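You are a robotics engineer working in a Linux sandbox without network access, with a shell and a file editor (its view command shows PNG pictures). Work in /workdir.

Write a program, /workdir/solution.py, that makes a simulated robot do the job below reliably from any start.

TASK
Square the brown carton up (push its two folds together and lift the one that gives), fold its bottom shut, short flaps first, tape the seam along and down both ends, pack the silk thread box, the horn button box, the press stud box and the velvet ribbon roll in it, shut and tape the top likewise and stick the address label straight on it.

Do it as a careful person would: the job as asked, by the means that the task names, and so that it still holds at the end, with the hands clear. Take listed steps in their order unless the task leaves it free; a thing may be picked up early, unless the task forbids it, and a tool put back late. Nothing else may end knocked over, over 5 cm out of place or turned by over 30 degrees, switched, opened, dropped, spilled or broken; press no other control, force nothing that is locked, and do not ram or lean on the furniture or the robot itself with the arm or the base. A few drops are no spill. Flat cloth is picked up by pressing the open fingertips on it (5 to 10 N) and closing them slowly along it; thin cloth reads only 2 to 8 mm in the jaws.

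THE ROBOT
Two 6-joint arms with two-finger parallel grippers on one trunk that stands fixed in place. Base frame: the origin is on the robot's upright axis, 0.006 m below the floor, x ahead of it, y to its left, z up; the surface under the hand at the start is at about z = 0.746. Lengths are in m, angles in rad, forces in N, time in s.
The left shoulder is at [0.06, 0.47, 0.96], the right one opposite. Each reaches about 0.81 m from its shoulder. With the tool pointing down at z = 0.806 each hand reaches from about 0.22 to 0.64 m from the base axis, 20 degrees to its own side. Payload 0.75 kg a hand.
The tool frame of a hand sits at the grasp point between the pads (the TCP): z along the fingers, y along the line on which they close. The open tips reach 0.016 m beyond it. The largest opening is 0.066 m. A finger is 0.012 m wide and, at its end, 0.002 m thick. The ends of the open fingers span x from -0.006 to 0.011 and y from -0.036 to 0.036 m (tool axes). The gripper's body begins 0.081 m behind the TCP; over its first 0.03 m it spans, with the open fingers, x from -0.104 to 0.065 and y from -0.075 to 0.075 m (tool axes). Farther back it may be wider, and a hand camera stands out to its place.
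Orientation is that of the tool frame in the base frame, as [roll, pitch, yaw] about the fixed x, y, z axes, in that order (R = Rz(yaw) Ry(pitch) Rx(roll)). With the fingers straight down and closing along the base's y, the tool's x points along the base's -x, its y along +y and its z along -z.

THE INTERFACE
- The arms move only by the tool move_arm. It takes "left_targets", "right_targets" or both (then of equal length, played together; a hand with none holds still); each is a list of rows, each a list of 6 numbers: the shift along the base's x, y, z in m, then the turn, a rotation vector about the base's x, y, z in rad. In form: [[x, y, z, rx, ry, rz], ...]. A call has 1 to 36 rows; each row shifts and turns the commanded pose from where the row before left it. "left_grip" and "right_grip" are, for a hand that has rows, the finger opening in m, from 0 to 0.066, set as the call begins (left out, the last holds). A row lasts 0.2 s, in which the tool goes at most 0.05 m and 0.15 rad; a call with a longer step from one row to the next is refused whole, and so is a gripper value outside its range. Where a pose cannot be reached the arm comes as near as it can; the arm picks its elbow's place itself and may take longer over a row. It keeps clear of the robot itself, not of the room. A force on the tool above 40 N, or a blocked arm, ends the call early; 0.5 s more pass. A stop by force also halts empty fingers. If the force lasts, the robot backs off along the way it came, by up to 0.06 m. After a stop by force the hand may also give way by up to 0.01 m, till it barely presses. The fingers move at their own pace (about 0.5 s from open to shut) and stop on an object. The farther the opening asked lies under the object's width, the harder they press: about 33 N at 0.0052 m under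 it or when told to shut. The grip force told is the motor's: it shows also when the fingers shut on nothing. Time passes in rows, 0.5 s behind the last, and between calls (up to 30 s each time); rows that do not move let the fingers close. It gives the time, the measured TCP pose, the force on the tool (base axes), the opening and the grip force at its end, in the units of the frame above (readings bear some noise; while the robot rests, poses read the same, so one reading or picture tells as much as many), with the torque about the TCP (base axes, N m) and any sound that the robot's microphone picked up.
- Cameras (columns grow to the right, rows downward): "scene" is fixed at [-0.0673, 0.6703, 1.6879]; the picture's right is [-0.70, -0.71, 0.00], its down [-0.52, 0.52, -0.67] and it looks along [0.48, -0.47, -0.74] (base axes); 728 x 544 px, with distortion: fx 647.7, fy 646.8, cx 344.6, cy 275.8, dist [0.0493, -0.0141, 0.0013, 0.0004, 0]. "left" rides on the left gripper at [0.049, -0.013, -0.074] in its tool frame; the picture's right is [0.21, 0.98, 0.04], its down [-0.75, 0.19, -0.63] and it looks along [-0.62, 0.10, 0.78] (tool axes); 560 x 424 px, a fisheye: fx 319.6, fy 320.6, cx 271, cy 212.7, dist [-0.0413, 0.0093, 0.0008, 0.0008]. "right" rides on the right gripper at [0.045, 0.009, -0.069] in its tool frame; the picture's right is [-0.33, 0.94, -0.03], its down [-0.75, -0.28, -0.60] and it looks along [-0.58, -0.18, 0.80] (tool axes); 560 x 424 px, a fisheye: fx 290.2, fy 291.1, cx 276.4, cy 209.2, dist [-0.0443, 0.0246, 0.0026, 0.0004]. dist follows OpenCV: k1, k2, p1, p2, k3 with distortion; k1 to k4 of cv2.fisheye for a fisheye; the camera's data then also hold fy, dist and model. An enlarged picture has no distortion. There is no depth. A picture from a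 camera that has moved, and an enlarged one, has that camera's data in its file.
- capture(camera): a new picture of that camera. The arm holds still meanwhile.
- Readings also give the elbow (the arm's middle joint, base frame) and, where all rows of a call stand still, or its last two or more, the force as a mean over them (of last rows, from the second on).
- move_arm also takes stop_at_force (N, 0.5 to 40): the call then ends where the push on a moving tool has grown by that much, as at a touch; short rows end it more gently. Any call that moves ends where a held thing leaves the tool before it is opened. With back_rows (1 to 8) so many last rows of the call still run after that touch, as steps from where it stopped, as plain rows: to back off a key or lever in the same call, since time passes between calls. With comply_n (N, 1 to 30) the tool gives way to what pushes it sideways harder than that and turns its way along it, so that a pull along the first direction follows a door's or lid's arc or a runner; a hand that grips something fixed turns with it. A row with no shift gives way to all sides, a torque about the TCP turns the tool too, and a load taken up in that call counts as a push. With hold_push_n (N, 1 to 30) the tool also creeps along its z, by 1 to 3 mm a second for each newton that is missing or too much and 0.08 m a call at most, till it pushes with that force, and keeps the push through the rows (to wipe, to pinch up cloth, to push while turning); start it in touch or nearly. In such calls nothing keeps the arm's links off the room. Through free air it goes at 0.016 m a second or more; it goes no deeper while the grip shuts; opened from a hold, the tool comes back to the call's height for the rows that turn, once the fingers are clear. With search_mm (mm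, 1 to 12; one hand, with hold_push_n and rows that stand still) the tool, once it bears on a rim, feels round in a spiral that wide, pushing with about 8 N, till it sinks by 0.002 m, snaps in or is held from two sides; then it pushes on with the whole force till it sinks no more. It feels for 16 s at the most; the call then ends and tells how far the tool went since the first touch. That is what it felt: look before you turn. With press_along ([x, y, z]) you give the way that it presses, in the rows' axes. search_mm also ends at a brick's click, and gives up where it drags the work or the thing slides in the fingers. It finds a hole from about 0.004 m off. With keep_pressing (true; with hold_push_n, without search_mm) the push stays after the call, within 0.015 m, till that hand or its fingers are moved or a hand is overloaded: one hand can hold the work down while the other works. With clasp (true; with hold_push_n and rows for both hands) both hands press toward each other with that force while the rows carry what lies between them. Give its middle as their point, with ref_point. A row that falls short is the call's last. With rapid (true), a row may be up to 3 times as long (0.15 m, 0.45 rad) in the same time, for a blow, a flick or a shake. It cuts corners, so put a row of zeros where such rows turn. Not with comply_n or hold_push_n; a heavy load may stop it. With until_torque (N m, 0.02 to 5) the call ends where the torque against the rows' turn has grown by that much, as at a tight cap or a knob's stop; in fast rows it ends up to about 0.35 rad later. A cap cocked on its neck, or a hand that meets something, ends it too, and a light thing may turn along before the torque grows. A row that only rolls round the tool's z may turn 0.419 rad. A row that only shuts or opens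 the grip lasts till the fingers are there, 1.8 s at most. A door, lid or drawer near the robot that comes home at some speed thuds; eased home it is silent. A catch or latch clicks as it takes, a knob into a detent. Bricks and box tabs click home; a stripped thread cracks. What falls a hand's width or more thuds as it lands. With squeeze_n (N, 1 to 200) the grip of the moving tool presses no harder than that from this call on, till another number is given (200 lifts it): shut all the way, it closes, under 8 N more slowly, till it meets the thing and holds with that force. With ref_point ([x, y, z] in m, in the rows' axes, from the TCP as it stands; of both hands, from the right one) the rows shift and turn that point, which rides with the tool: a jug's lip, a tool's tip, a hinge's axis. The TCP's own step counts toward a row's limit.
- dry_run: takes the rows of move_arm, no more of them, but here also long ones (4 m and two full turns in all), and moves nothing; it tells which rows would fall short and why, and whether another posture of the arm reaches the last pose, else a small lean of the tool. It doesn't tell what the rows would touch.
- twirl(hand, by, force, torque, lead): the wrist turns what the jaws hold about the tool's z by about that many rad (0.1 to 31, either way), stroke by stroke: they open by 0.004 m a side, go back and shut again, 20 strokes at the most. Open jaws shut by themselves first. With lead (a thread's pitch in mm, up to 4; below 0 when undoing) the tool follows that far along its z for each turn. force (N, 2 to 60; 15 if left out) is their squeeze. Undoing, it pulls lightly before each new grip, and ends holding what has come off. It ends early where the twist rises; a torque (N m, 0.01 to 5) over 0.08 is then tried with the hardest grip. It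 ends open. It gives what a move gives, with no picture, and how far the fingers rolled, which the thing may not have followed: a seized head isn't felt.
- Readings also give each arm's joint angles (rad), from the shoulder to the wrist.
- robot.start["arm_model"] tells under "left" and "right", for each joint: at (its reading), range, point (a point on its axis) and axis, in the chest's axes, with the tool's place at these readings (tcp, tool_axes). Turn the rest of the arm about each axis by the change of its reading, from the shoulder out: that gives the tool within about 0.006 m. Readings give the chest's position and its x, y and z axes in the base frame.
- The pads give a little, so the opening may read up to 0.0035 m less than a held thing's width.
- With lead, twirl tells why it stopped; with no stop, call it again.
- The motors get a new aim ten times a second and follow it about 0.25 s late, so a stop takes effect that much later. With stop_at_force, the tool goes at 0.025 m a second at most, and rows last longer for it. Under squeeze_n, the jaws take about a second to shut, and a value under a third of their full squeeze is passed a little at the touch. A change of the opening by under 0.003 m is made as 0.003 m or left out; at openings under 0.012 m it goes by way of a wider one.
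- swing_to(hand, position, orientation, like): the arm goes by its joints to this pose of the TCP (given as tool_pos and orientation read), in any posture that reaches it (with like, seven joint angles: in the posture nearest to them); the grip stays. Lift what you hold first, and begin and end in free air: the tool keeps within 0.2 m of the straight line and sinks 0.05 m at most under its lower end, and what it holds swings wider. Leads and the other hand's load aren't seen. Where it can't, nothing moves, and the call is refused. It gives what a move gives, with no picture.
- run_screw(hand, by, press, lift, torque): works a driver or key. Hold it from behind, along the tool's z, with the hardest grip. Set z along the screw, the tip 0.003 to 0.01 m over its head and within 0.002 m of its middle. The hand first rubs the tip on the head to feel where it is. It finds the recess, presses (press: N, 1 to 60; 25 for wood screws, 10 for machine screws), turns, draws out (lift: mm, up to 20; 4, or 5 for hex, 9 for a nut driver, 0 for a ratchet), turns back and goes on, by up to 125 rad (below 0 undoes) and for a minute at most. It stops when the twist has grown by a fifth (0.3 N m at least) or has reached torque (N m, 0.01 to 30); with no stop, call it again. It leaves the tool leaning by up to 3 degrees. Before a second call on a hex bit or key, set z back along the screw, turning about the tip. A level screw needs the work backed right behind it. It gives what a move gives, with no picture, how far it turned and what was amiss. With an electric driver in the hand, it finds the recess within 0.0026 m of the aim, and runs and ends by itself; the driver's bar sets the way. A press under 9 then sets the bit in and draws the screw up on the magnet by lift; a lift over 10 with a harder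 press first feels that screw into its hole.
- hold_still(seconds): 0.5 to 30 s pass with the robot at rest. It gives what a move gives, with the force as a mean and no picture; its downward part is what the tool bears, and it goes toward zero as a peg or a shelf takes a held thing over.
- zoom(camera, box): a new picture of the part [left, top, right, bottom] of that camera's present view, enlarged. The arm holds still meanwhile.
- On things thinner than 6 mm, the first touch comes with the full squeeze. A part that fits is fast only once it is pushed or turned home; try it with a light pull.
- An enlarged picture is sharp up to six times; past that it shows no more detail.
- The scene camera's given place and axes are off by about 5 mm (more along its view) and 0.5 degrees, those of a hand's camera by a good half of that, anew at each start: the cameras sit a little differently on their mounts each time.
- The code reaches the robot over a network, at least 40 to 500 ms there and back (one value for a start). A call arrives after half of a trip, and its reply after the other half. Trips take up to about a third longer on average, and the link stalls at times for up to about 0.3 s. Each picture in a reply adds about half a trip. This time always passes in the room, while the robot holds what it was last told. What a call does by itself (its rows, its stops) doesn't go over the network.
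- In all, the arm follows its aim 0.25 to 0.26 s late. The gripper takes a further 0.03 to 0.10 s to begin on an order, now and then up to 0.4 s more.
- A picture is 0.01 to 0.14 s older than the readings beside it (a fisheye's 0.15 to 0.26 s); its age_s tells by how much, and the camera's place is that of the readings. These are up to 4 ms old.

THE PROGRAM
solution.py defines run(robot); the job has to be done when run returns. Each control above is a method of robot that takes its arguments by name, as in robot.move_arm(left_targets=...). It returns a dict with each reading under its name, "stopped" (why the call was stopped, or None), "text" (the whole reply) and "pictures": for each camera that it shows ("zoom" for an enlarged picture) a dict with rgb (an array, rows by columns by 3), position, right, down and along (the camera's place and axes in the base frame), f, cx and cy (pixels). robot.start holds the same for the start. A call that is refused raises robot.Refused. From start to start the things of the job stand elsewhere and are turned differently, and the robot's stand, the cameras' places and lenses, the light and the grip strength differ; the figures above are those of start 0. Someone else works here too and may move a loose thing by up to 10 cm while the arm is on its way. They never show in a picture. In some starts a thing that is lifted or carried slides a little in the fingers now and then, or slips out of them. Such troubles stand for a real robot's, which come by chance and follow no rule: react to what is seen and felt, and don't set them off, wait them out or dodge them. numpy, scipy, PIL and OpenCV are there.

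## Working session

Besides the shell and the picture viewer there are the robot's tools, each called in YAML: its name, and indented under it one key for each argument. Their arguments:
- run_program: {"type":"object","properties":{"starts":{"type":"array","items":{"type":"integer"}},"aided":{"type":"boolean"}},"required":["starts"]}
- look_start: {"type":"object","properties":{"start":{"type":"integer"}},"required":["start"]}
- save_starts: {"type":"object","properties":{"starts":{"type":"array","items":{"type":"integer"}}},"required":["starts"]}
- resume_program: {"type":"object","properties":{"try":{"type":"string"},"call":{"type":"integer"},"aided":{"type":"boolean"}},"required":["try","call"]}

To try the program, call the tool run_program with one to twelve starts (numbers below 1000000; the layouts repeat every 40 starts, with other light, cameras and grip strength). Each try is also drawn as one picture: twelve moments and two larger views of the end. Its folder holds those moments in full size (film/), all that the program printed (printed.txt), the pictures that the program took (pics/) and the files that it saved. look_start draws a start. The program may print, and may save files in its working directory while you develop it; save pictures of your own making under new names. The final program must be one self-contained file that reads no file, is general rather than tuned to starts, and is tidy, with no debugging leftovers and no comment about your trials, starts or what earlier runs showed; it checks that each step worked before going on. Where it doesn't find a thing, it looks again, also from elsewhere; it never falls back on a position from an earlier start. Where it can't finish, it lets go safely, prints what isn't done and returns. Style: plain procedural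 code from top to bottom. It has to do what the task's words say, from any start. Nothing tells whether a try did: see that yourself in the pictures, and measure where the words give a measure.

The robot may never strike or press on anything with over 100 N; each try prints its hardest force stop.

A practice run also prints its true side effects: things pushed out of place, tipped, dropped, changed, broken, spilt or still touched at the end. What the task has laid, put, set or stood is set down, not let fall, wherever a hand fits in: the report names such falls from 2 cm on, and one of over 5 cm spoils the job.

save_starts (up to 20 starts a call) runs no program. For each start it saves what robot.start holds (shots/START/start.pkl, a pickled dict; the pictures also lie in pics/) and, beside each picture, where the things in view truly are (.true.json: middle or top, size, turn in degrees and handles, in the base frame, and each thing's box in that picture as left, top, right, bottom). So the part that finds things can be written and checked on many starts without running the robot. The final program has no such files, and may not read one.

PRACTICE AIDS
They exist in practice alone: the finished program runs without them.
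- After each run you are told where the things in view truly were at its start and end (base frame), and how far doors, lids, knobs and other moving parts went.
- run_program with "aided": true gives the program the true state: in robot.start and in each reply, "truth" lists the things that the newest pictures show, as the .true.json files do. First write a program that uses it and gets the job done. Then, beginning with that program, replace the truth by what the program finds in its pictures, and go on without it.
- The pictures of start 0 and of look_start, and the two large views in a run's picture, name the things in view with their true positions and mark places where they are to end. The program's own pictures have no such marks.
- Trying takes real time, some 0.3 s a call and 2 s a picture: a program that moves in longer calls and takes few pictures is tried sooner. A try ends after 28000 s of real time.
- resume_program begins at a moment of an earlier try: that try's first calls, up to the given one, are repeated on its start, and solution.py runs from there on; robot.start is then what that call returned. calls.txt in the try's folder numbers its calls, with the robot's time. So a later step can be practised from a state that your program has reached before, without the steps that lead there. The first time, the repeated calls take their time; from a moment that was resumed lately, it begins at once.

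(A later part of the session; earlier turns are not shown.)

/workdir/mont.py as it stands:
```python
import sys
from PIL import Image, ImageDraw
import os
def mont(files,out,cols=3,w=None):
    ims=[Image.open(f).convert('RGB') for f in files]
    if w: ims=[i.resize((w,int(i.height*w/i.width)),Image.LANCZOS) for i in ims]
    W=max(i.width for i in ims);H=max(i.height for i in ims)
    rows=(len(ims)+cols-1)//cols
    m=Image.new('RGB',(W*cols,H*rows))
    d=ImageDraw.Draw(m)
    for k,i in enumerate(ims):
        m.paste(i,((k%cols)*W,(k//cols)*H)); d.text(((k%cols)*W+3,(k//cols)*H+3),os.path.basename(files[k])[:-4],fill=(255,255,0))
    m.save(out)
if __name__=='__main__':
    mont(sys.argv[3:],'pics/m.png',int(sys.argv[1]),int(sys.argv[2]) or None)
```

run_program:
  starts: [20,21,22,23,24,25,26,27,28,29]

```text
start 20: the program ran to its end; ended at 1706 s after 792 calls; force stops 0; side effects: none; picture: runs/111_start20/film.png
truly, at the start (base frame, m): brown carton middle [0.493, -0.137, 0.746], turned -106.0 degrees; silk thread box middle [0.424, 0.103, 0.761], turned -38.0 degrees; brown carton inside top [0.45, -0.125, 0.822], turned -106.0 degrees; horn button box middle [0.424, 0.203, 0.76], turned 56.0 degrees; press stud box middle [0.539, 0.141, 0.758], turned 105.0 degrees; velvet ribbon roll middle [0.511, 0.029, 0.758], turned -131.0 degrees; address label middle [0.626, 0.059, 0.819], turned -106.0 degrees; brown carton back bottom flap middle [0.367, -0.257, 0.755], turned to 0.0 degrees (shut 90.0, open 0.0); brown carton front bottom flap middle [0.408, -0.113, 0.746], turned to 0.0 degrees (shut 90.0, open 0.0); brown carton left bottom flap middle [0.42, -0.085, 0.752], turned to 0.0 degrees (shut 90.0, open 0.0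); brown carton back wall middle [0.452, -0.282, 0.755], turned to 178.0 degrees (shut 90.0, open 0.0); black project board middle [0.468, -0.208, 0.738], turned -106.0 degrees; brown carton left wall middle [0.501, -0.108, 0.752], turned to 2.0 degrees (shut 90.0, open 0.0); brown carton back top flap middle [0.538, -0.306, 0.755], turned to 0.0 degrees (shut 90.0, open 0.0); brown carton front top flap middle [0.579, -0.161, 0.746], turned to 0.0 degrees (shut 90.0, open 0.0); brown carton left top flap middle [0.583, -0.131, 0.752], turned to 0.0 degrees (shut 90.0, open 0.0)
truly, at the end (base frame, m): brown carton middle [0.463, -0.126, 0.796], turned -53.0 degrees; address label middle [0.389, -0.159, 0.849], turned -142.0 degrees; red tape gun middle [0.401, -0.516, 0.773], turned 12.0 degrees; brown carton back wall middle [0.341, -0.219, 0.796], turned to 89.8 degrees (shut 90.0, open 0.0); brown carton back top flap middle [0.371, -0.196, 0.847], turned to 90.3 degrees (shut 90.0, open 0.0); brown carton right top flap middle [0.444, -0.227, 0.843], turned to 90.0 degrees (shut 90.0, open 0.0); brown carton right wall middle [0.467, -0.257, 0.796], turned to 90.2 degrees (shut 90.0, open 0.0); brown carton back bottom flap middle [0.371, -0.196, 0.746], turned to 90.0 degrees (shut 90.0, open 0.0); brown carton front top flap middle [0.433, -0.149, 0.847], turned to 90.3 degrees (shut 90.0, open 0.0); brown carton left top flap middle [0.36, -0.118, 0.843], turned to 90.0 degrees (shut 90.0, open 0.0); black project board middle [0.468, -0.208, 0.738], turned -106.0 degrees
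truly, parts that move: brown carton back bottom flap turns from 90 (shut) to 0 (open) degrees: 0 at the start, -2.9 to 90.3 on the way, 90 at the end; brown carton front bottom flap turns from 90 (shut) to 0 (open) degrees: 0 at the start, -0.1 to 90.3 on the way, 90 at the end; brown carton left bottom flap turns from 90 (shut) to 0 (open) degrees: 0 at the start, 0 to 142.2 on the way, 89.7 at the end; brown carton back wall turns from 90 (shut) to 0 (open) degrees: 178 at the start, 45 to 178 on the way, 89.8 at the end; brown carton left wall turns from 90 (shut) to 0 (open) degrees: 2 at the start, 2 to 135 on the way, 90.2 at the end; brown carton back top flap turns from 90 (shut) to 0 (open) degrees: 0 at the start, -56.7 to 90.3 on the way, 90.3 at the end; brown carton front top flap turns from 90 (shut) to 0 (open) degrees: 0 at the start, -47.4 to 90.3 on the way, 90.3 at the end; brown carton left top flap turns from 90 (shut) to 0 (open) degrees: 0 at the start, -48.8 to 138.4 on the way, 90 at the end

start 21: the program ran to its end; ended at 1870 s after 776 calls; force stops 0; side effects: none; picture: runs/111_start21/film.png
truly, at the start (base frame, m): brown carton middle [0.457, -0.209, 0.748], turned -95.0 degrees; silk thread box middle [0.339, -0.008, 0.761], turned 85.0 degrees; brown carton inside top [0.413, -0.205, 0.825], turned -95.0 degrees; horn button box middle [0.34, 0.15, 0.76], turned -122.0 degrees; press stud box middle [0.465, 0.106, 0.758], turned -55.0 degrees; velvet ribbon roll middle [0.422, 0.001, 0.759], turned -92.0 degrees; address label middle [0.551, 0.009, 0.822], turned -95.0 degrees; brown carton left bottom flap middle [0.375, -0.172, 0.755], turned to 0.0 degrees (shut 90.0, open 0.0); brown carton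 front bottom flap middle [0.369, -0.202, 0.748], turned to 0.0 degrees (shut 90.0, open 0.0); brown carton left wall middle [0.46, -0.179, 0.755], turned to 2.0 degrees (shut 90.0, open 0.0); label feeder middle [0.577, 0.007, 0.784], turned -95.0 degrees; brown carton back bottom flap middle [0.356, -0.351, 0.757], turned to 0.0 degrees (shut 90.0, open 0.0); black project board middle [0.446, -0.283, 0.74], turned -95.0 degrees; brown carton back wall middle [0.444, -0.358, 0.757], turned to 178.0 degrees (shut 90.0, open 0.0); brown carton right bottom flap middle [0.357, -0.381, 0.751], turned to -0.0 degrees (shut 90.0, open 0.0); brown carton left top flap middle [0.544, -0.186, 0.755], turned to 0.0 degrees (shut 90.0, open 0.0)
truly, at the end (base frame, m): brown carton middle [0.442, -0.122, 0.799], turned -53.0 degrees; address label middle [0.373, -0.157, 0.851], turned -143.0 degrees; red tape gun middle [0.427, -0.602, 0.775], turned 5.0 degrees; brown carton back wall middle [0.319, -0.215, 0.799], turned to 90.4 degrees (shut 90.0, open 0.0); brown carton back top flap middle [0.35, -0.192, 0.849], turned to 90.3 degrees (shut 90.0, open 0.0); brown carton right top flap middle [0.421, -0.224, 0.846], turned to 90.0 degrees (shut 90.0, open 0.0); brown carton right wall middle [0.444, -0.254, 0.799], turned to 89.6 degrees (shut 90.0, open 0.0); black project board middle [0.445, -0.283, 0.74], turned -95.0 degrees; brown carton back bottom flap middle [0.35, -0.192, 0.748], turned to 90.0 degrees (shut 90.0, open 0.0); brown carton front top flap middle [0.411, -0.145, 0.849], turned to 90.3 degrees (shut 90.0, open 0.0); brown carton left top flap middle [0.34, -0.114, 0.846], turned to 90.0 degrees (shut 90.0, open 0.0)
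truly, parts that move: brown carton left bottom flap turns from 90 (shut) to 0 (open) degrees: 0 at the start, 0 to 140.8 on the way, 89.7 at the end; brown carton front bottom flap turns from 90 (shut) to 0 (open) degrees: 0 at the start, 0 to 90.3 on the way, 90 at the end; brown carton left wall turns from 90 (shut) to 0 (open) degrees: 2 at the start, 2 to 135 on the way, 89.6 at the end; brown carton back bottom flap turns from 90 (shut) to 0 (open) degrees: 0 at the start, -1.7 to 90.3 on the way, 90 at the end; brown carton back wall turns from 90 (shut) to 0 (open) degrees: 178 at the start, 45 to 178 on the way, 90.4 at the end; brown carton right bottom flap turns from 90 (shut) to 0 (open) degrees: -0 at the start, -0.2 to 104.3 on the way, 89.7 at the end; brown carton left top flap turns from 90 (shut) to 0 (open) degrees: 0 at the start, -45.3 to 139.8 on the way, 90 at the end; brown carton front top flap turns from 90 (shut) to 0 (open) degrees: 0 at the start, -55 to 90.3 on the way, 90.3 at the end

start 22: the program ran to its end; ended at 1847 s after 833 calls; force stops 0; side effects: none; picture: runs/111_start22/film.png
truly, at the start (base frame, m): brown carton middle [0.407, -0.125, 0.757], turned -97.0 degrees; silk thread box middle [0.311, 0.041, 0.772], turned 164.0 degrees; brown carton inside top [0.363, -0.119, 0.834], turned -97.0 degrees; horn button box middle [0.331, 0.179, 0.771], turned 92.0 degrees; press stud box middle [0.426, 0.168, 0.769], turned 61.0 degrees; velvet ribbon roll middle [0.411, 0.027, 0.77], turned 98.0 degrees; address label middle [0.509, 0.089, 0.83], turned -97.0 degrees; label feeder middle [0.535, 0.086, 0.793], turned -97.0 degrees; brown carton left wall middle [0.411, -0.095, 0.763],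 turned to 2.0 degrees (shut 90.0, open 0.0); brown carton left bottom flap middle [0.327, -0.084, 0.763], turned to 0.0 degrees (shut 90.0, open 0.0); brown carton left top flap middle [0.495, -0.105, 0.763], turned to 0.0 degrees (shut 90.0, open 0.0); brown carton front bottom flap middle [0.319, -0.114, 0.757], turned to 0.0 degrees (shut 90.0, open 0.0); brown carton back bottom flap middle [0.301, -0.263, 0.766], turned to 0.0 degrees (shut 90.0, open 0.0); brown carton front top flap middle [0.495, -0.136, 0.757], turned to 0.0 degrees (shut 90.0, open 0.0); brown carton back wall middle [0.389, -0.274, 0.766], turned to 178.0 degrees (shut 90.0, open 0.0); black project board middle [0.393, -0.199, 0.749], turned -97.0 degrees
truly, at the end (base frame, m): brown carton middle [0.462, -0.125, 0.808], turned -51.0 degrees; address label middle [0.394, -0.159, 0.86], turned -141.0 degrees; red tape gun middle [0.361, -0.517, 0.784], turned 3.0 degrees; brown carton back wall middle [0.342, -0.221, 0.808], turned to 89.8 degrees (shut 90.0, open 0.0); brown carton right wall middle [0.469, -0.256, 0.808], turned to 90.2 degrees (shut 90.0, open 0.0); brown carton back top flap middle [0.372, -0.197, 0.858], turned to 90.2 degrees (shut 90.0, open 0.0); black project board middle [0.393, -0.198, 0.749], turned -97.0 degrees; brown carton front top flap middle [0.433, -0.149, 0.858], turned to 90.3 degrees (shut 90.0, open 0.0); brown carton left top flap middle [0.359, -0.119, 0.854], turned to 90.0 degrees (shut 90.0, open 0.0)
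truly, parts that move: brown carton left wall turns from 90 (shut) to 0 (open) degrees: 2 at the start, 2 to 135 on the way, 90.2 at the end; brown carton left bottom flap turns from 90 (shut) to 0 (open) degrees: 0 at the start, 0 to 137.1 on the way, 89.7 at the end; brown carton left top flap turns from 90 (shut) to 0 (open) degrees: 0 at the start, -45.5 to 139.1 on the way, 90 at the end; brown carton front bottom flap turns from 90 (shut) to 0 (open) degrees: 0 at the start, -0.6 to 90.3 on the way, 90 at the end; brown carton back bottom flap turns from 90 (shut) to 0 (open) degrees: 0 at the start, -1.7 to 90.3 on the way, 90 at the end; brown carton front top flap turns from 90 (shut) to 0 (open) degrees: 0 at the start, -55.4 to 90.3 on the way, 90.3 at the end; brown carton back wall turns from 90 (shut) to 0 (open) degrees: 178 at the start, 45 to 178 on the way, 89.8 at the end; brown carton back top flap turns from 90 (shut) to 0 (open) degrees: 0 at the start, -64.2 to 90.3 on the way, 90.2 at the end
Trouble: the flaps aren't held flat

start 23: the program ran to its end; ended at 1676 s after 759 calls; force stops 0; side effects: silk thread box was let fall 2 cm into its place; picture: runs/111_start23/film.png
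truly, at the start (base frame, m): brown carton middle [0.465, -0.083, 0.76], turned -84.0 degrees; silk thread box middle [0.333, 0.081, 0.774], turned 105.0 degrees; brown carton inside top [0.421, -0.088, 0.837], turned -84.0 degrees; horn button box middle [0.307, 0.185, 0.773], turned 104.0 degrees; press stud box middle [0.418, 0.18, 0.771], turned -165.0 degrees; velvet ribbon roll middle [0.43, 0.067, 0.773], turned -165.0 degrees; address label middle [0.516, 0.149, 0.834], turned -84.0 degrees; brown carton left bottom flap middle [0.377, -0.062, 0.767], turned to 0.0 degrees (shut 90.0, open 0.0); brown carton front bottom flap middle [0.377, -0.093, 0.76], turned to 0.0 degrees (shut 90.0, open 0.0); brown carton left wall middle [0.462, -0.053, 0.767], turned to 2.0 degrees (shut 90.0, open 0.0); brown carton back bottom flap middle [0.393, -0.242, 0.769], turned to 0.0 degrees (shut 90.0, open 0.0); black project board middle [0.468, -0.158, 0.752], turned -84.0 degrees; label feeder middle [0.541, 0.151, 0.796], turned -84.0 degrees; brown carton back wall middle [0.481, -0.232, 0.769], turned to 178.0 degrees (shut 90.0, open 0.0); brown carton right bottom flap middle [0.4, -0.271, 0.763], turned to -0.0 degrees (shut 90.0, open 0.0); brown carton left top flap middle [0.546, -0.044, 0.767], turned to 0.0 degrees (shut 90.0, open 0.0)
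truly, at the end (base frame, m): brown carton middle [0.463, -0.124, 0.811], turned -54.0 degrees; address label middle [0.39, -0.153, 0.863], turned -145.0 degrees; red tape gun middle [0.51, -0.472, 0.787], turned 16.0 degrees; brown carton right top flap middle [0.441, -0.224, 0.858], turned to 90.0 degrees (shut 90.0, open 0.0); brown carton back wall middle [0.338, -0.214, 0.811], turned to 90.2 degrees (shut 90.0, open 0.0); brown carton right wall middle [0.463, -0.255, 0.811], turned to 89.8 degrees (shut 90.0, open 0.0); brown carton back top flap middle [0.369, -0.192, 0.861], turned to 90.3 degrees (shut 90.0, open 0.0); brown carton back bottom flap middle [0.369, -0.192, 0.76], turned to 90.0 degrees (shut 90.0, open 0.0); brown carton front top flap middle [0.432, -0.146, 0.861], turned to 90.3 degrees (shut 90.0, open 0.0); brown carton left top flap middle [0.36, -0.113, 0.858], turned to 90.0 degrees (shut 90.0, open 0.0); black project board middle [0.468, -0.158, 0.752], turned -84.0 degrees; brown carton left wall middle [0.338, -0.082, 0.811], turned to 89.8 degrees (shut 90.0, open 0.0)
truly, parts that move: brown carton left bottom flap turns from 90 (shut) to 0 (open) degrees: 0 at the start, 0 to 140.4 on the way, 89.7 at the end; brown carton front bottom flap turns from 90 (shut) to 0 (open) degrees: 0 at the start, 0 to 90.3 on the way, 90 at the end; brown carton left wall turns from 90 (shut) to 0 (open) degrees: 2 at the start, 2 to 135 on the way, 89.8 at the end; brown carton back bottom flap turns from 90 (shut) to 0 (open) degrees: 0 at the start, -2 to 90.3 on the way, 90 at the end; brown carton back wall turns from 90 (shut) to 0 (open) degrees: 178 at the start, 45 to 178 on the way, 90.2 at the end; brown carton right bottom flap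 turns from 90 (shut) to 0 (open) degrees: -0 at the start, -0 to 107.4 on the way, 89.7 at the end; brown carton left top flap turns from 90 (shut) to 0 (open) degrees: 0 at the start, -46.2 to 140.4 on the way, 90 at the end; brown carton front top flap turns from 90 (shut) to 0 (open) degrees: 0 at the start, -54.5 to 90.3 on the way, 90.3 at the end
Trouble: stopped in row 4 (left hand): the held thing left the tool; the commanded pose is now the measured one

start 24: the program ran to its end; ended at 1576 s after 728 calls; force stops 0; side effects: none; picture: runs/111_start24/film.png
truly, at the start (base frame, m): brown carton middle [0.48, -0.051, 0.757], turned -85.0 degrees; silk thread box middle [0.305, 0.094, 0.771], turned -92.0 degrees; brown carton inside top [0.435, -0.055, 0.834], turned -85.0 degrees; horn button box middle [0.353, 0.203, 0.77], turned 78.0 degrees; press stud box middle [0.408, 0.277, 0.768], turned 49.0 degrees; velvet ribbon roll middle [0.419, 0.131, 0.769], turned 28.0 degrees; address label middle [0.523, 0.179, 0.831], turned -82.0 degrees; brown carton left bottom flap middle [0.393, -0.028, 0.764], turned to 0.0 degrees (shut 90.0, open 0.0); brown carton front bottom flap middle [0.391, -0.059, 0.757], turned to 0.0 degrees (shut 90.0, open 0.0); brown carton back bottom flap middle [0.404, -0.208, 0.766], turned to 0.0 degrees (shut 90.0, open 0.0); brown carton left wall middle [0.477, -0.021, 0.764], turned to 2.0 degrees (shut 90.0, open 0.0); black project board middle [0.486, -0.13, 0.75], turned -82.0 degrees; brown carton right bottom flap middle [0.41, -0.238, 0.76], turned to -0.0 degrees (shut 90.0, open 0.0); brown carton back wall middle [0.492, -0.201, 0.766], turned to 178.0 degrees (shut 90.0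, open 0.0); brown carton right wall middle [0.495, -0.231, 0.76], turned to 2.0 degrees (shut 90.0, open 0.0); label feeder middle [0.549, 0.182, 0.793], turned -82.0 degrees
truly, at the end (base frame, m): brown carton middle [0.463, -0.127, 0.808], turned -55.0 degrees; address label middle [0.391, -0.153, 0.86], turned -145.0 degrees; brown carton right top flap middle [0.439, -0.227, 0.855], turned to 90.0 degrees (shut 90.0, open 0.0); brown carton right wall middle [0.461, -0.259, 0.808], turned to 89.8 degrees (shut 90.0, open 0.0); red tape gun middle [0.536, -0.445, 0.785], turned 18.0 degrees; brown carton back top flap middle [0.368, -0.193, 0.858], turned to 90.2 degrees (shut 90.0, open 0.0); brown carton back wall middle [0.337, -0.215, 0.808], turned to 90.2 degrees (shut 90.0, open 0.0); brown carton back bottom flap middle [0.368, -0.193, 0.757], turned to 90.0 degrees (shut 90.0, open 0.0); brown carton front top flap middle [0.431, -0.149, 0.858], turned to 90.3 degrees (shut 90.0, open 0.0); brown carton left top flap middle [0.36, -0.115, 0.855], turned to 90.0 degrees (shut 90.0, open 0.0); brown carton left wall middle [0.339, -0.083, 0.808], turned to 89.8 degrees (shut 90.0, open 0.0); black project board middle [0.486, -0.129, 0.75], turned -82.0 degrees
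truly, parts that move: brown carton left bottom flap turns from 90 (shut) to 0 (open) degrees: 0 at the start, 0 to 138.8 on the way, 89.7 at the end; brown carton front bottom flap turns from 90 (shut) to 0 (open) degrees: 0 at the start, 0 to 90.3 on the way, 90 at the end; brown carton back bottom flap turns from 90 (shut) to 0 (open) degrees: 0 at the start, -1.7 to 90.3 on the way, 90 at the end; brown carton left wall turns from 90 (shut) to 0 (open) degrees: 2 at the start, 2 to 135 on the way, 89.8 at the end; brown carton right bottom flap turns from 90 (shut) to 0 (open) degrees: -0 at the start, -0 to 107 on the way, 89.7 at the end; brown carton back wall turns from 90 (shut) to 0 (open) degrees: 178 at the start, 45 to 178 on the way, 90.2 at the end; brown carton right wall turns from 90 (shut) to 0 (open) degrees: 2 at the start, 2 to 135 on the way, 89.8 at the end; brown carton left top flap turns from 90 (shut) to 0 (open) degrees: 0 at the start, -46.5 to 140.5 on the way, 90 at the end

start 25: the program ran to its end; ended at 1783 s after 810 calls; force stops 0; side effects: none; picture: runs/111_start25/film.png
truly, at the start (base frame, m): brown carton middle [0.44, -0.198, 0.759], turned -94.0 degrees; silk thread box middle [0.301, 0.025, 0.773], turned 24.0 degrees; brown carton inside top [0.396, -0.195, 0.836], turned -94.0 degrees; horn button box middle [0.341, 0.135, 0.772], turned 150.0 degrees; press stud box middle [0.461, 0.134, 0.77], turned 10.0 degrees; velvet ribbon roll middle [0.427, 0.0, 0.771], turned -179.0 degrees; address label middle [0.532, 0.02, 0.832], turned -94.0 degrees; brown carton front bottom flap middle [0.352, -0.191, 0.759], turned to 0.0 degrees (shut 90.0, open 0.0); brown carton left bottom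 flap middle [0.358, -0.162, 0.766], turned to 0.0 degrees (shut 90.0, open 0.0); brown carton back bottom flap middle [0.34, -0.341, 0.768], turned to 0.0 degrees (shut 90.0, open 0.0); brown carton left wall middle [0.442, -0.168, 0.766], turned to 2.0 degrees (shut 90.0, open 0.0); black project board middle [0.429, -0.273, 0.751], turned -94.0 degrees; brown carton back wall middle [0.429, -0.348, 0.768], turned to 178.0 degrees (shut 90.0, open 0.0); brown carton right bottom flap middle [0.342, -0.371, 0.762], turned to -0.0 degrees (shut 90.0, open 0.0); label feeder middle [0.558, 0.018, 0.795], turned -94.0 degrees; brown carton right wall middle [0.426, -0.378, 0.762], turned to 2.0 degrees (shut 90.0, open 0.0)
truly, at the end (base frame, m): brown carton middle [0.452, -0.12, 0.81], turned -53.0 degrees; brown carton inside top [0.391, -0.166, 0.765], turned -53.0 degrees; address label middle [0.386, -0.154, 0.862], turned -142.0 degrees; red tape gun middle [0.415, -0.592, 0.786], turned 6.0 degrees; brown carton back wall middle [0.329, -0.212, 0.81], turned to 89.7 degrees (shut 90.0, open 0.0); brown carton back top flap middle [0.359, -0.189, 0.86], turned to 90.2 degrees (shut 90.0, open 0.0); brown carton right top flap middle [0.432, -0.22, 0.856], turned to 90.0 degrees (shut 90.0, open 0.0); black project board middle [0.429, -0.272, 0.751], turned -94.0 degrees; brown carton right wall middle [0.455, -0.251, 0.81], turned to 90.3 degrees (shut 90.0, open 0.0); brown carton back bottom flap middle [0.359, -0.189, 0.759], turned to 90.0 degrees (shut 90.0, open 0.0); brown carton front top flap middle [0.422, -0.143, 0.86], turned to 90.3 degrees (shut 90.0, open 0.0); brown carton left top flap middle [0.349, -0.111, 0.856], turned to 90.0 degrees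 (shut 90.0, open 0.0)
truly, parts that move: brown carton front bottom flap turns from 90 (shut) to 0 (open) degrees: 0 at the start, 0 to 90.3 on the way, 90 at the end; brown carton left bottom flap turns from 90 (shut) to 0 (open) degrees: 0 at the start, 0 to 140.8 on the way, 89.7 at the end; brown carton back bottom flap turns from 90 (shut) to 0 (open) degrees: 0 at the start, -1.7 to 90.3 on the way, 90 at the end; brown carton left wall turns from 90 (shut) to 0 (open) degrees: 2 at the start, 2 to 135 on the way, 90.3 at the end; brown carton back wall turns from 90 (shut) to 0 (open) degrees: 178 at the start, 45 to 178 on the way, 89.7 at the end; brown carton right bottom flap turns from 90 (shut) to 0 (open) degrees: -0 at the start, -0.5 to 105.9 on the way, 89.7 at the end; brown carton right wall turns from 90 (shut) to 0 (open) degrees: 2 at the start, 2 to 135 on the way, 90.3 at the end; brown carton left top flap turns from 90 (shut) to 0 (open) degrees: 0 at the start, -50.4 to 140.8 on the way, 90 at the end
Trouble: the tape gun can't be seen in the hand
Trouble: stopped in row 7 (right hand): the held thing left the tool; the commanded pose is now the measured one

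start 26: the program ran to its end; ended at 378 s after 258 calls; force stops 0; side effects: none; picture: runs/111_start26/film.png
truly, at the start (base frame, m): brown carton middle [0.469, -0.073, 0.761], turned -93.0 degrees; silk thread box middle [0.345, 0.125, 0.776], turned 87.0 degrees; brown carton inside top [0.424, -0.07, 0.838], turned -93.0 degrees; horn button box middle [0.336, 0.25, 0.775], turned -7.0 degrees; press stud box middle [0.464, 0.293, 0.77], turned 176.0 degrees; velvet ribbon roll middle [0.452, 0.092, 0.774], turned -171.0 degrees; address label middle [0.556, 0.148, 0.834], turned -93.0 degrees; brown carton left bottom flap middle [0.386, -0.038, 0.768], turned to 0.0 degrees (shut 90.0, open 0.0); brown carton front bottom flap middle [0.38, -0.068, 0.761], turned to 0.0 degrees (shut 90.0, open 0.0); brown carton back bottom flap middle [0.371, -0.217, 0.77], turned to 0.0 degrees (shut 90.0, open 0.0); brown carton left wall middle [0.47, -0.043, 0.768], turned to 2.0 degrees (shut 90.0, open 0.0); black project board middle [0.459, -0.147, 0.753], turned -93.0 degrees; brown carton back wall middle [0.46, -0.222, 0.77], turned to 178.0 degrees (shut 90.0, open 0.0); brown carton left top flap middle [0.555, -0.048, 0.768], turned to 0.0 degrees (shut 90.0, open 0.0); brown carton front top flap middle [0.557, -0.078, 0.761], turned to 0.0 degrees (shut 90.0, open 0.0); label feeder middle [0.582, 0.146, 0.797], turned -93.0 degrees
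truly, at the end (base frame, m): brown carton middle [0.469, -0.073, 0.761], turned -93.0 degrees; silk thread box middle [0.345, 0.125, 0.776], turned 87.0 degrees; brown carton inside top [0.424, -0.07, 0.838], turned -93.0 degrees; horn button box middle [0.336, 0.25, 0.775], turned -7.0 degrees; press stud box middle [0.464, 0.293, 0.77], turned 176.0 degrees; velvet ribbon roll middle [0.452, 0.092, 0.774], turned -171.0 degrees; address label middle [0.556, 0.148, 0.834], turned -93.0 degrees; red tape gun middle [0.45, -0.468, 0.788], turned 7.0 degrees; brown carton right bottom flap middle [0.373, -0.247, 0.764], turned to -0.0 degrees (shut 90.0, open 0.0); brown carton right wall middle [0.458, -0.253, 0.764], turned to 2.0 degrees (shut 90.0, open 0.0); brown carton back bottom flap middle [0.371, -0.217, 0.77], turned to 0.0 degrees (shut 90.0, open 0.0); brown carton back wall middle [0.46, -0.222, 0.77], turned to 178.0 degrees (shut 90.0, open 0.0); label feeder middle [0.582, 0.146, 0.797], turned -93.0 degrees; brown carton back top flap middle [0.549, -0.227, 0.77], turned to 0.0 degrees (shut 90.0, open 0.0); black project board middle [0.459, -0.147, 0.753], turned -93.0 degrees
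truly, parts that move: brown carton left bottom flap turns from 90 (shut) to 0 (open) degrees: 0 at the start, 0 to 0 on the way, 0 at the end; brown carton front bottom flap turns from 90 (shut) to 0 (open) degrees: 0 at the start, 0 to 0 on the way, 0 at the end; brown carton back bottom flap turns from 90 (shut) to 0 (open) degrees: 0 at the start, 0 to 0 on the way, 0 at the end; brown carton left wall turns from 90 (shut) to 0 (open) degrees: 2 at the start, 2 to 2 on the way, 2 at the end; brown carton back wall turns from 90 (shut) to 0 (open) degrees: 178 at the start, 178 to 178 on the way, 178 at the end; brown carton left top flap turns from 90 (shut) to 0 (open) degrees: 0 at the start, 0 to 0 on the way, 0 at the end; brown carton front top flap turns from 90 (shut) to 0 (open) degrees: 0 at the start, 0 to 0 on the way, 0 at the end; brown carton back top flap turns from 90 (shut) to 0 (open) degrees: 0 at the start, 0 to 0 on the way, 0 at the end
Trouble: the press stud box can't be found
Trouble: the press stud box can't be found
Trouble: the press stud box can't be found
Trouble: the press stud box can't be found
Trouble: the press stud box can't be found
Not done: finding the things, squaring the carton up, standing it up, creasing the short flaps, shutting and taping the bottom, putting the tape gun aside, turning the carton over, opening the top, packing the silk thread box, packing the horn button box, packing the press stud box, packing the velvet ribbon roll, shutting and taping the top, peeling the label off, sticking it on, putting the tape gun in its place

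start 27: the program ran to its end; ended at 1719 s after 737 calls; force stops 0; side effects: none; picture: runs/111_start27/film.png
truly, at the start (base frame, m): brown carton middle [0.427, -0.138, 0.746], turned -90.0 degrees; silk thread box middle [0.324, 0.077, 0.76], turned 27.0 degrees; brown carton inside top [0.382, -0.138, 0.823], turned -90.0 degrees; horn button box middle [0.361, 0.164, 0.759], turned 126.0 degrees; press stud box middle [0.458, 0.199, 0.757], turned -156.0 degrees; velvet ribbon roll middle [0.412, 0.058, 0.758], turned -172.0 degrees; address label middle [0.504, 0.087, 0.82], turned -90.0 degrees; brown carton left bottom flap middle [0.342, -0.107, 0.753], turned to 0.0 degrees (shut 90.0, open 0.0); brown carton front bottom flap middle [0.338, -0.137, 0.746], turned to 0.0 degrees (shut 90.0, open 0.0); brown carton left wall middle [0.427, -0.108, 0.753], turned to 2.0 degrees (shut 90.0, open 0.0); brown carton back bottom flap middle [0.337, -0.287, 0.755], turned to 0.0 degrees (shut 90.0, open 0.0); label feeder middle [0.53, 0.086, 0.782], turned -90.0 degrees; black project board middle [0.421, -0.213, 0.738], turned -90.0 degrees; brown carton back wall middle [0.426, -0.288, 0.755], turned to 178.0 degrees (shut 90.0, open 0.0); brown carton right bottom flap middle [0.341, -0.317, 0.749], turned to -0.0 degrees (shut 90.0, open 0.0); brown carton right wall middle [0.426, -0.318, 0.749], turned to 2.0 degrees (shut 90.0, open 0.0)
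truly, at the end (base frame, m): brown carton middle [0.467, -0.127, 0.797], turned -53.0 degrees; brown carton inside top [0.406, -0.173, 0.752], turned -53.0 degrees; address label middle [0.391, -0.158, 0.849], turned -143.0 degrees; red tape gun middle [0.426, -0.534, 0.773], turned 10.0 degrees; brown carton back wall middle [0.344, -0.219, 0.797], turned to 89.6 degrees (shut 90.0, open 0.0); brown carton back top flap middle [0.374, -0.196, 0.847], turned to 90.3 degrees (shut 90.0, open 0.0); brown carton right top flap middle [0.447, -0.227, 0.844], turned to 90.0 degrees (shut 90.0, open 0.0); brown carton right wall middle [0.47, -0.258, 0.797], turned to 90.4 degrees (shut 90.0, open 0.0); brown carton back bottom flap middle [0.374, -0.196, 0.746], turned to 90.0 degrees (shut 90.0, open 0.0); black project board middle [0.421, -0.213, 0.738], turned -90.0 degrees; brown carton front top flap middle [0.436, -0.15, 0.847], turned to 90.3 degrees (shut 90.0, open 0.0); brown carton left top flap middle [0.363, -0.118, 0.844], turned to 90.0 degrees (shut 90.0, open 0.0); brown carton left wall middle [0.341, -0.088, 0.797], turned to 90.4 degrees (shut 90.0, open 0.0)
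truly, parts that move: brown carton left bottom flap turns from 90 (shut) to 0 (open) degrees: 0 at the start, 0 to 141.6 on the way, 89.7 at the end; brown carton front bottom flap turns from 90 (shut) to 0 (open) degrees: 0 at the start, -1.1 to 90.4 on the way, 90 at the end; brown carton left wall turns from 90 (shut) to 0 (open) degrees: 2 at the start, 2 to 135 on the way, 90.4 at the end; brown carton back bottom flap turns from 90 (shut) to 0 (open) degrees: 0 at the start, -2.9 to 90.3 on the way, 90 at the end; brown carton back wall turns from 90 (shut) to 0 (open) degrees: 178 at the start, 45 to 178 on the way, 89.6 at the end; brown carton right bottom flap turns from 90 (shut) to 0 (open) degrees: -0 at the start, -0 to 106.3 on the way, 89.7 at the end; brown carton right wall turns from 90 (shut) to 0 (open) degrees: 2 at the start, 2 to 135 on the way, 90.4 at the end; brown carton left top flap turns from 90 (shut) to 0 (open) degrees: 0 at the start, -47.2 to 140.5 on the way, 90 at the end

start 28: the program ran to its end; ended at 1578 s after 761 calls; force stops 0; side effects: none; picture: runs/111_start28/film.png
truly, at the start (base frame, m): brown carton middle [0.459, -0.159, 0.753], turned -97.0 degrees; silk thread box middle [0.337, 0.032, 0.767], turned 79.0 degrees; brown carton inside top [0.414, -0.154, 0.829], turned -97.0 degrees; horn button box middle [0.404, 0.165, 0.766], turned -127.0 degrees; press stud box middle [0.458, 0.122, 0.764], turned 38.0 degrees; velvet ribbon roll middle [0.449, -0.005, 0.765], turned -106.0 degrees; address label middle [0.562, 0.054, 0.826], turned -97.0 degrees; brown carton left bottom flap middle [0.378, -0.119, 0.759], turned to 0.0 degrees (shut 90.0, open 0.0); brown carton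 front bottom flap middle [0.37, -0.148, 0.753], turned to 0.0 degrees (shut 90.0, open 0.0); brown carton back bottom flap middle [0.351, -0.297, 0.762], turned to 0.0 degrees (shut 90.0, open 0.0); brown carton left wall middle [0.462, -0.129, 0.759], turned to 2.0 degrees (shut 90.0, open 0.0); black project board middle [0.444, -0.233, 0.745], turned -97.0 degrees; brown carton back wall middle [0.439, -0.308, 0.762], turned to 178.0 degrees (shut 90.0, open 0.0); brown carton left top flap middle [0.547, -0.14, 0.759], turned to 0.0 degrees (shut 90.0, open 0.0); brown carton front top flap middle [0.547, -0.171, 0.753], turned to 0.0 degrees (shut 90.0, open 0.0); brown carton back top flap middle [0.527, -0.319, 0.762], turned to 0.0 degrees (shut 90.0, open 0.0)
truly, at the end (base frame, m): brown carton middle [0.47, -0.135, 0.803], turned -52.0 degrees; address label middle [0.398, -0.166, 0.856], turned -142.0 degrees; red tape gun middle [0.41, -0.547, 0.78], turned 15.0 degrees; brown carton back wall middle [0.348, -0.228, 0.803], turned to 89.8 degrees (shut 90.0, open 0.0); brown carton back top flap middle [0.378, -0.205, 0.854], turned to 90.3 degrees (shut 90.0, open 0.0); brown carton right top flap middle [0.451, -0.235, 0.85], turned to 90.0 degrees (shut 90.0, open 0.0); brown carton right wall middle [0.474, -0.266, 0.803], turned to 90.2 degrees (shut 90.0, open 0.0); brown carton back bottom flap middle [0.378, -0.205, 0.753], turned to 90.0 degrees (shut 90.0, open 0.0); black project board middle [0.444, -0.233, 0.745], turned -97.0 degrees; brown carton front top flap middle [0.44, -0.158, 0.854], turned to 90.3 degrees (shut 90.0, open 0.0); brown carton left top flap middle [0.367, -0.127, 0.85], turned to 90.0 degrees (shut 90.0, open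 0.0)
truly, parts that move: brown carton left bottom flap turns from 90 (shut) to 0 (open) degrees: 0 at the start, 0 to 138.4 on the way, 89.7 at the end; brown carton front bottom flap turns from 90 (shut) to 0 (open) degrees: 0 at the start, -0.4 to 90.3 on the way, 90 at the end; brown carton back bottom flap turns from 90 (shut) to 0 (open) degrees: 0 at the start, -1.7 to 90.3 on the way, 90 at the end; brown carton left wall turns from 90 (shut) to 0 (open) degrees: 2 at the start, 2 to 135 on the way, 90.2 at the end; brown carton back wall turns from 90 (shut) to 0 (open) degrees: 178 at the start, 45 to 178 on the way, 89.8 at the end; brown carton left top flap turns from 90 (shut) to 0 (open) degrees: 0 at the start, -45.7 to 136.3 on the way, 90 at the end; brown carton front top flap turns from 90 (shut) to 0 (open) degrees: 0 at the start, -55 to 90.3 on the way, 90.3 at the end; brown carton back top flap turns from 90 (shut) to 0 (open) degrees: 0 at the start, -63.6 to 90.3 on the way, 90.3 at the end
Trouble: stopped in row 10 (right hand): the held thing left the tool; the commanded pose is now the measured one

start 29: the program ran to its end; ended at 2026 s after 794 calls; force stops 0; side effects: swap carton front top is still touched; picture: runs/111_start29/film.png
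truly, at the start (base frame, m): brown carton middle [0.407, -0.143, 0.746], turned -89.0 degrees; silk thread box middle [0.294, 0.008, 0.759], turned 87.0 degrees; brown carton inside top [0.362, -0.143, 0.822], turned -89.0 degrees; horn button box middle [0.306, 0.164, 0.758], turned 67.0 degrees; press stud box middle [0.388, 0.186, 0.756], turned -26.0 degrees; velvet ribbon roll middle [0.404, 0.016, 0.758], turned 56.0 degrees; address label middle [0.503, 0.067, 0.819], turned -89.0 degrees; brown carton left bottom flap middle [0.322, -0.114, 0.752], turned to 0.0 degrees (shut 90.0, open 0.0); brown carton front bottom flap middle [0.318, -0.144, 0.746], turned to 0.0 degrees (shut 90.0, open 0.0); brown carton left wall middle [0.407, -0.112, 0.752], turned to 2.0 degrees (shut 90.0, open 0.0); label feeder middle [0.529, 0.067, 0.781], turned -89.0 degrees; brown carton back bottom flap middle [0.321, -0.294, 0.755], turned to 0.0 degrees (shut 90.0, open 0.0); brown carton back wall middle [0.41, -0.292, 0.755], turned to 178.0 degrees (shut 90.0, open 0.0); black project board middle [0.426, -0.234, 0.738], turned -89.0 degrees; brown carton left top flap middle [0.491, -0.111, 0.752], turned to 0.0 degrees (shut 90.0, open 0.0); brown carton right bottom flap middle [0.325, -0.324, 0.748], turned to -0.0 degrees (shut 90.0, open 0.0)
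truly, at the end (base frame, m): brown carton middle [0.328, 0.074, 1.148], turned -88.0 degrees; address label middle [0.503, 0.067, 0.819], turned -89.0 degrees; brown carton left top flap middle [0.247, 0.154, 1.147], turned to 89.7 degrees (shut 90.0, open 0.0); brown carton front top flap middle [0.265, 0.077, 1.14], turned to 89.5 degrees (shut 90.0, open 0.0); brown carton left wall middle [0.287, 0.2, 1.149], turned to 90.4 degrees (shut 90.0, open 0.0); brown carton back top flap middle [0.227, 0.113, 1.084], turned to 89.4 degrees (shut 90.0, open 0.0); brown carton right top flap middle [0.252, 0.038, 1.073], turned to 89.7 degrees (shut 90.0, open 0.0); brown carton front bottom flap middle [0.354, 0.106, 1.099], turned to 89.2 degrees (shut 90.0, open 0.0); brown carton back wall middle [0.252, 0.145, 1.035], turned to 89.6 degrees (shut 90.0, open 0.0); brown carton back bottom flap middle [0.315, 0.143, 1.043], turned to 89.2 degrees (shut 90.0, open 0.0); brown carton right wall middle [0.294, 0.02, 1.034], turned to 90.4 degrees (shut 90.0, open 0.0); black project board middle [0.426, -0.234, 0.738], turned -89.0 degrees
truly, parts that move: brown carton left bottom flap turns from 90 (shut) to 0 (open) degrees: 0 at the start, 0 to 141.6 on the way, 89.6 at the end; brown carton front bottom flap turns from 90 (shut) to 0 (open) degrees: 0 at the start, -2.9 to 90.4 on the way, 89.2 at the end; brown carton left wall turns from 90 (shut) to 0 (open) degrees: 2 at the start, 2 to 135 on the way, 90.4 at the end; brown carton back bottom flap turns from 90 (shut) to 0 (open) degrees: 0 at the start, -2.9 to 90.3 on the way, 89.2 at the end; brown carton back wall turns from 90 (shut) to 0 (open) degrees: 178 at the start, 45 to 178 on the way, 89.6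 at the end; brown carton left top flap turns from 90 (shut) to 0 (open) degrees: 0 at the start, -45.9 to 142.5 on the way, 89.7 at the end; brown carton right bottom flap turns from 90 (shut) to 0 (open) degrees: -0 at the start, -0 to 106 on the way, 89.6 at the end; brown carton front top flap turns from 90 (shut) to 0 (open) degrees: 0 at the start, -56.2 to 90.3 on the way, 89.5 at the end
Trouble: the carton can't be found
Trouble: the carton can't be found
Trouble: the carton can't be found
Trouble: the carton can't be found
Trouble: the carton can't be found
Not done: shutting and taping the top, peeling the label off, sticking it on, putting the tape gun in its place
```

View /workdir/runs/111_start29/film.png

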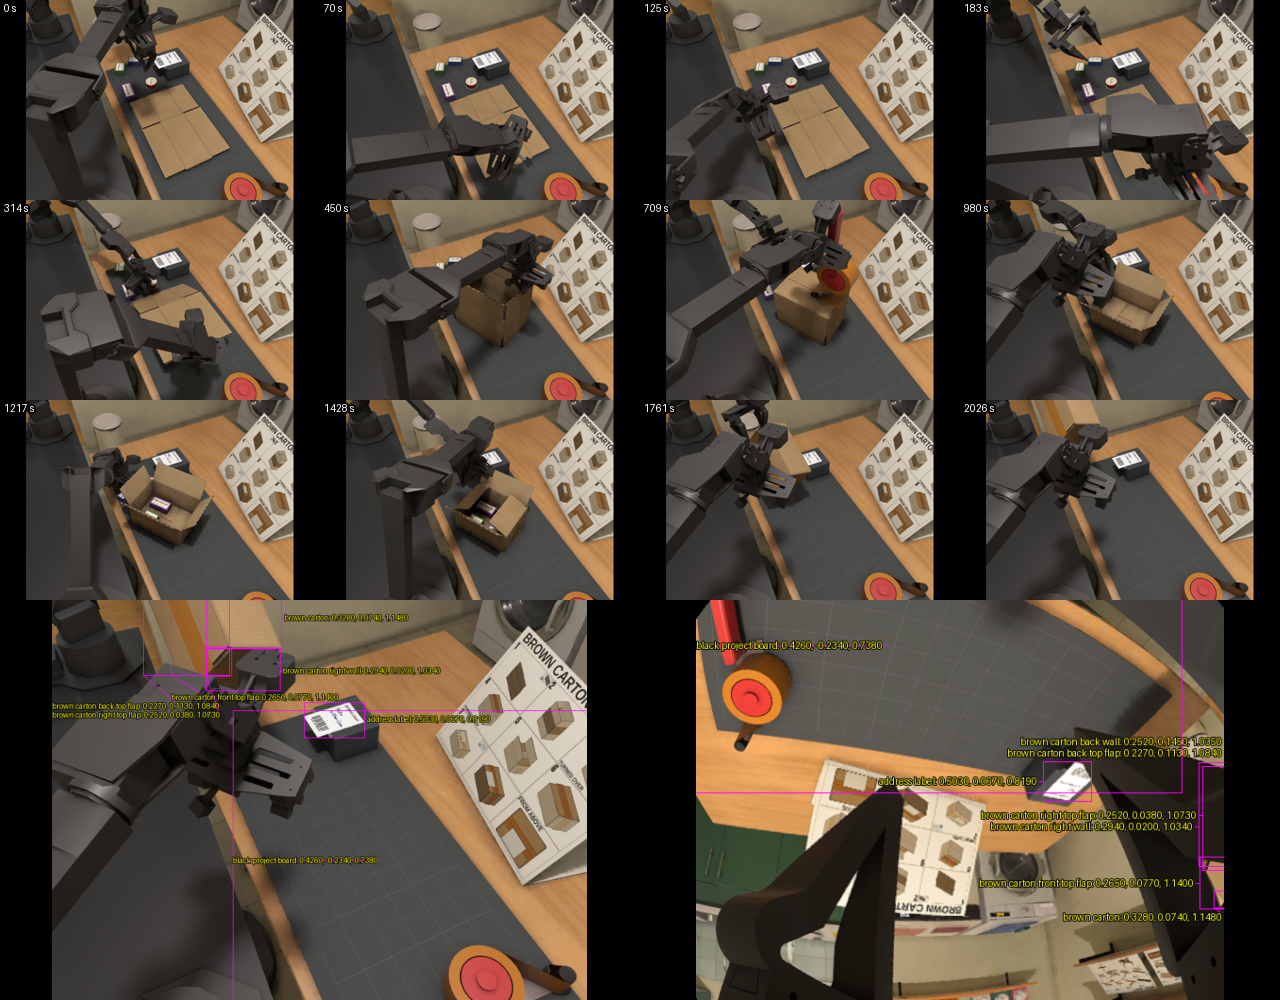

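```bash
cd /workdir; ls runs/111_start26/pics | grep png | wc -l; ls runs/111_start26/pics | grep png | sed -n '25,50p' | tr '\n' ' '; head -5 runs/111_start29/calls.txt; ls runs/111_start29/pics | grep png | tail -90 | tr '\n' ' '
```

```text
121
091_left.png 097_left.png 102_left.png 103_zoom.png 109_left.png 112_left.png 117_left.png 118_right.png 120_left.png 121_right.png 122_zoom.png 124_left.png 125_right.png 126_zoom.png 128_left.png 129_right.png 130_zoom.png 132_left.png 133_right.png 134_zoom.png 138_left.png 139_right.png 140_zoom.png 143_left.png 144_right.png 145_zoom.png 1 0.9 s swing_to
2 2.1 s swing_to
3 5.5 s move_arm
4 7.4 s move_arm
5 8.8 s hold_still
542_left.png 543_right.png 544_zoom.png 552_left.png 553_right.png 554_zoom.png 558_left.png 559_right.png 560_zoom.png 575_left.png 576_right.png 577_zoom.png 585_left.png 586_right.png 587_zoom.png 596_left.png 598_right.png 599_zoom.png 609_left.png 610_right.png 611_zoom.png 649_left.png 650_right.png 651_zoom.png 655_left.png 656_right.png 665_right.png 666_zoom.png 697_right.png 698_zoom.png 709_left.png 710_right.png 711_zoom.png 715_left.png 716_right.png 717_zoom.png 721_left.png 722_right.png 723_zoom.png 728_left.png 729_right.png 730_zoom.png 738_left.png 739_right.png 740_zoom.png 745_left.png 746_right.png 747_zoom.png 751_left.png 752_right.png 753_zoom.png 758_left.png 759_right.png 760_zoom.png 768_left.png 769_right.png 770_zoom.png 774_left.png 775_right.png 776_zoom.png 780_left.png 781_right.png 782_zoom.png 788_left.png 789_right.png 790_zoom.png 798_left.png 799_right.png 800_zoom.png 804_left.png 805_right.png 806_zoom.png 810_left.png 811_right.png 812_zoom.png 817_left.png 818_right.png 819_zoom.png 828_left.png 829_right.png 830_zoom.png 834_left.png 835_right.png 836_zoom.png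 840_left.png 841_right.png 842_zoom.png 847_left.png 848_right.png 849_zoom.png 
```

```bash
cd /workdir/runs/111_start29/pics && python3 /workdir/mont.py 3 500 649_left.png 651_zoom.png 666_zoom.png 698_zoom.png 709_left.png 711_zoom.png 715_left.png 717_zoom.png 723_zoom.png; ls -la /workdir/pics/m.png
```

```text
-rw-r--r-- 1 agent agent 1631608 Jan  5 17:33 /workdir/pics/m.png
Traceback (most recent call last):
  File "/workdir/mont.py", line 15, in <module>
    mont(sys.argv[3:],'pics/m.png',int(sys.argv[1]),int(sys.argv[2]) or None)
    ~~~~^^^^^^^^^^^^^^^^^^^^^^^^^^^^^^^^^^^^^^^^^^^^^^^^^^^^^^^^^^^^^^^^^^^^^
  File "/workdir/mont.py", line 13, in mont
    m.save(out)
    ~~~~~~^^^^^
    fp = builtins.open(filename, "w+b")
FileNotFoundError: [Errno 2] No such file or directory: 'pics/m.png'
```

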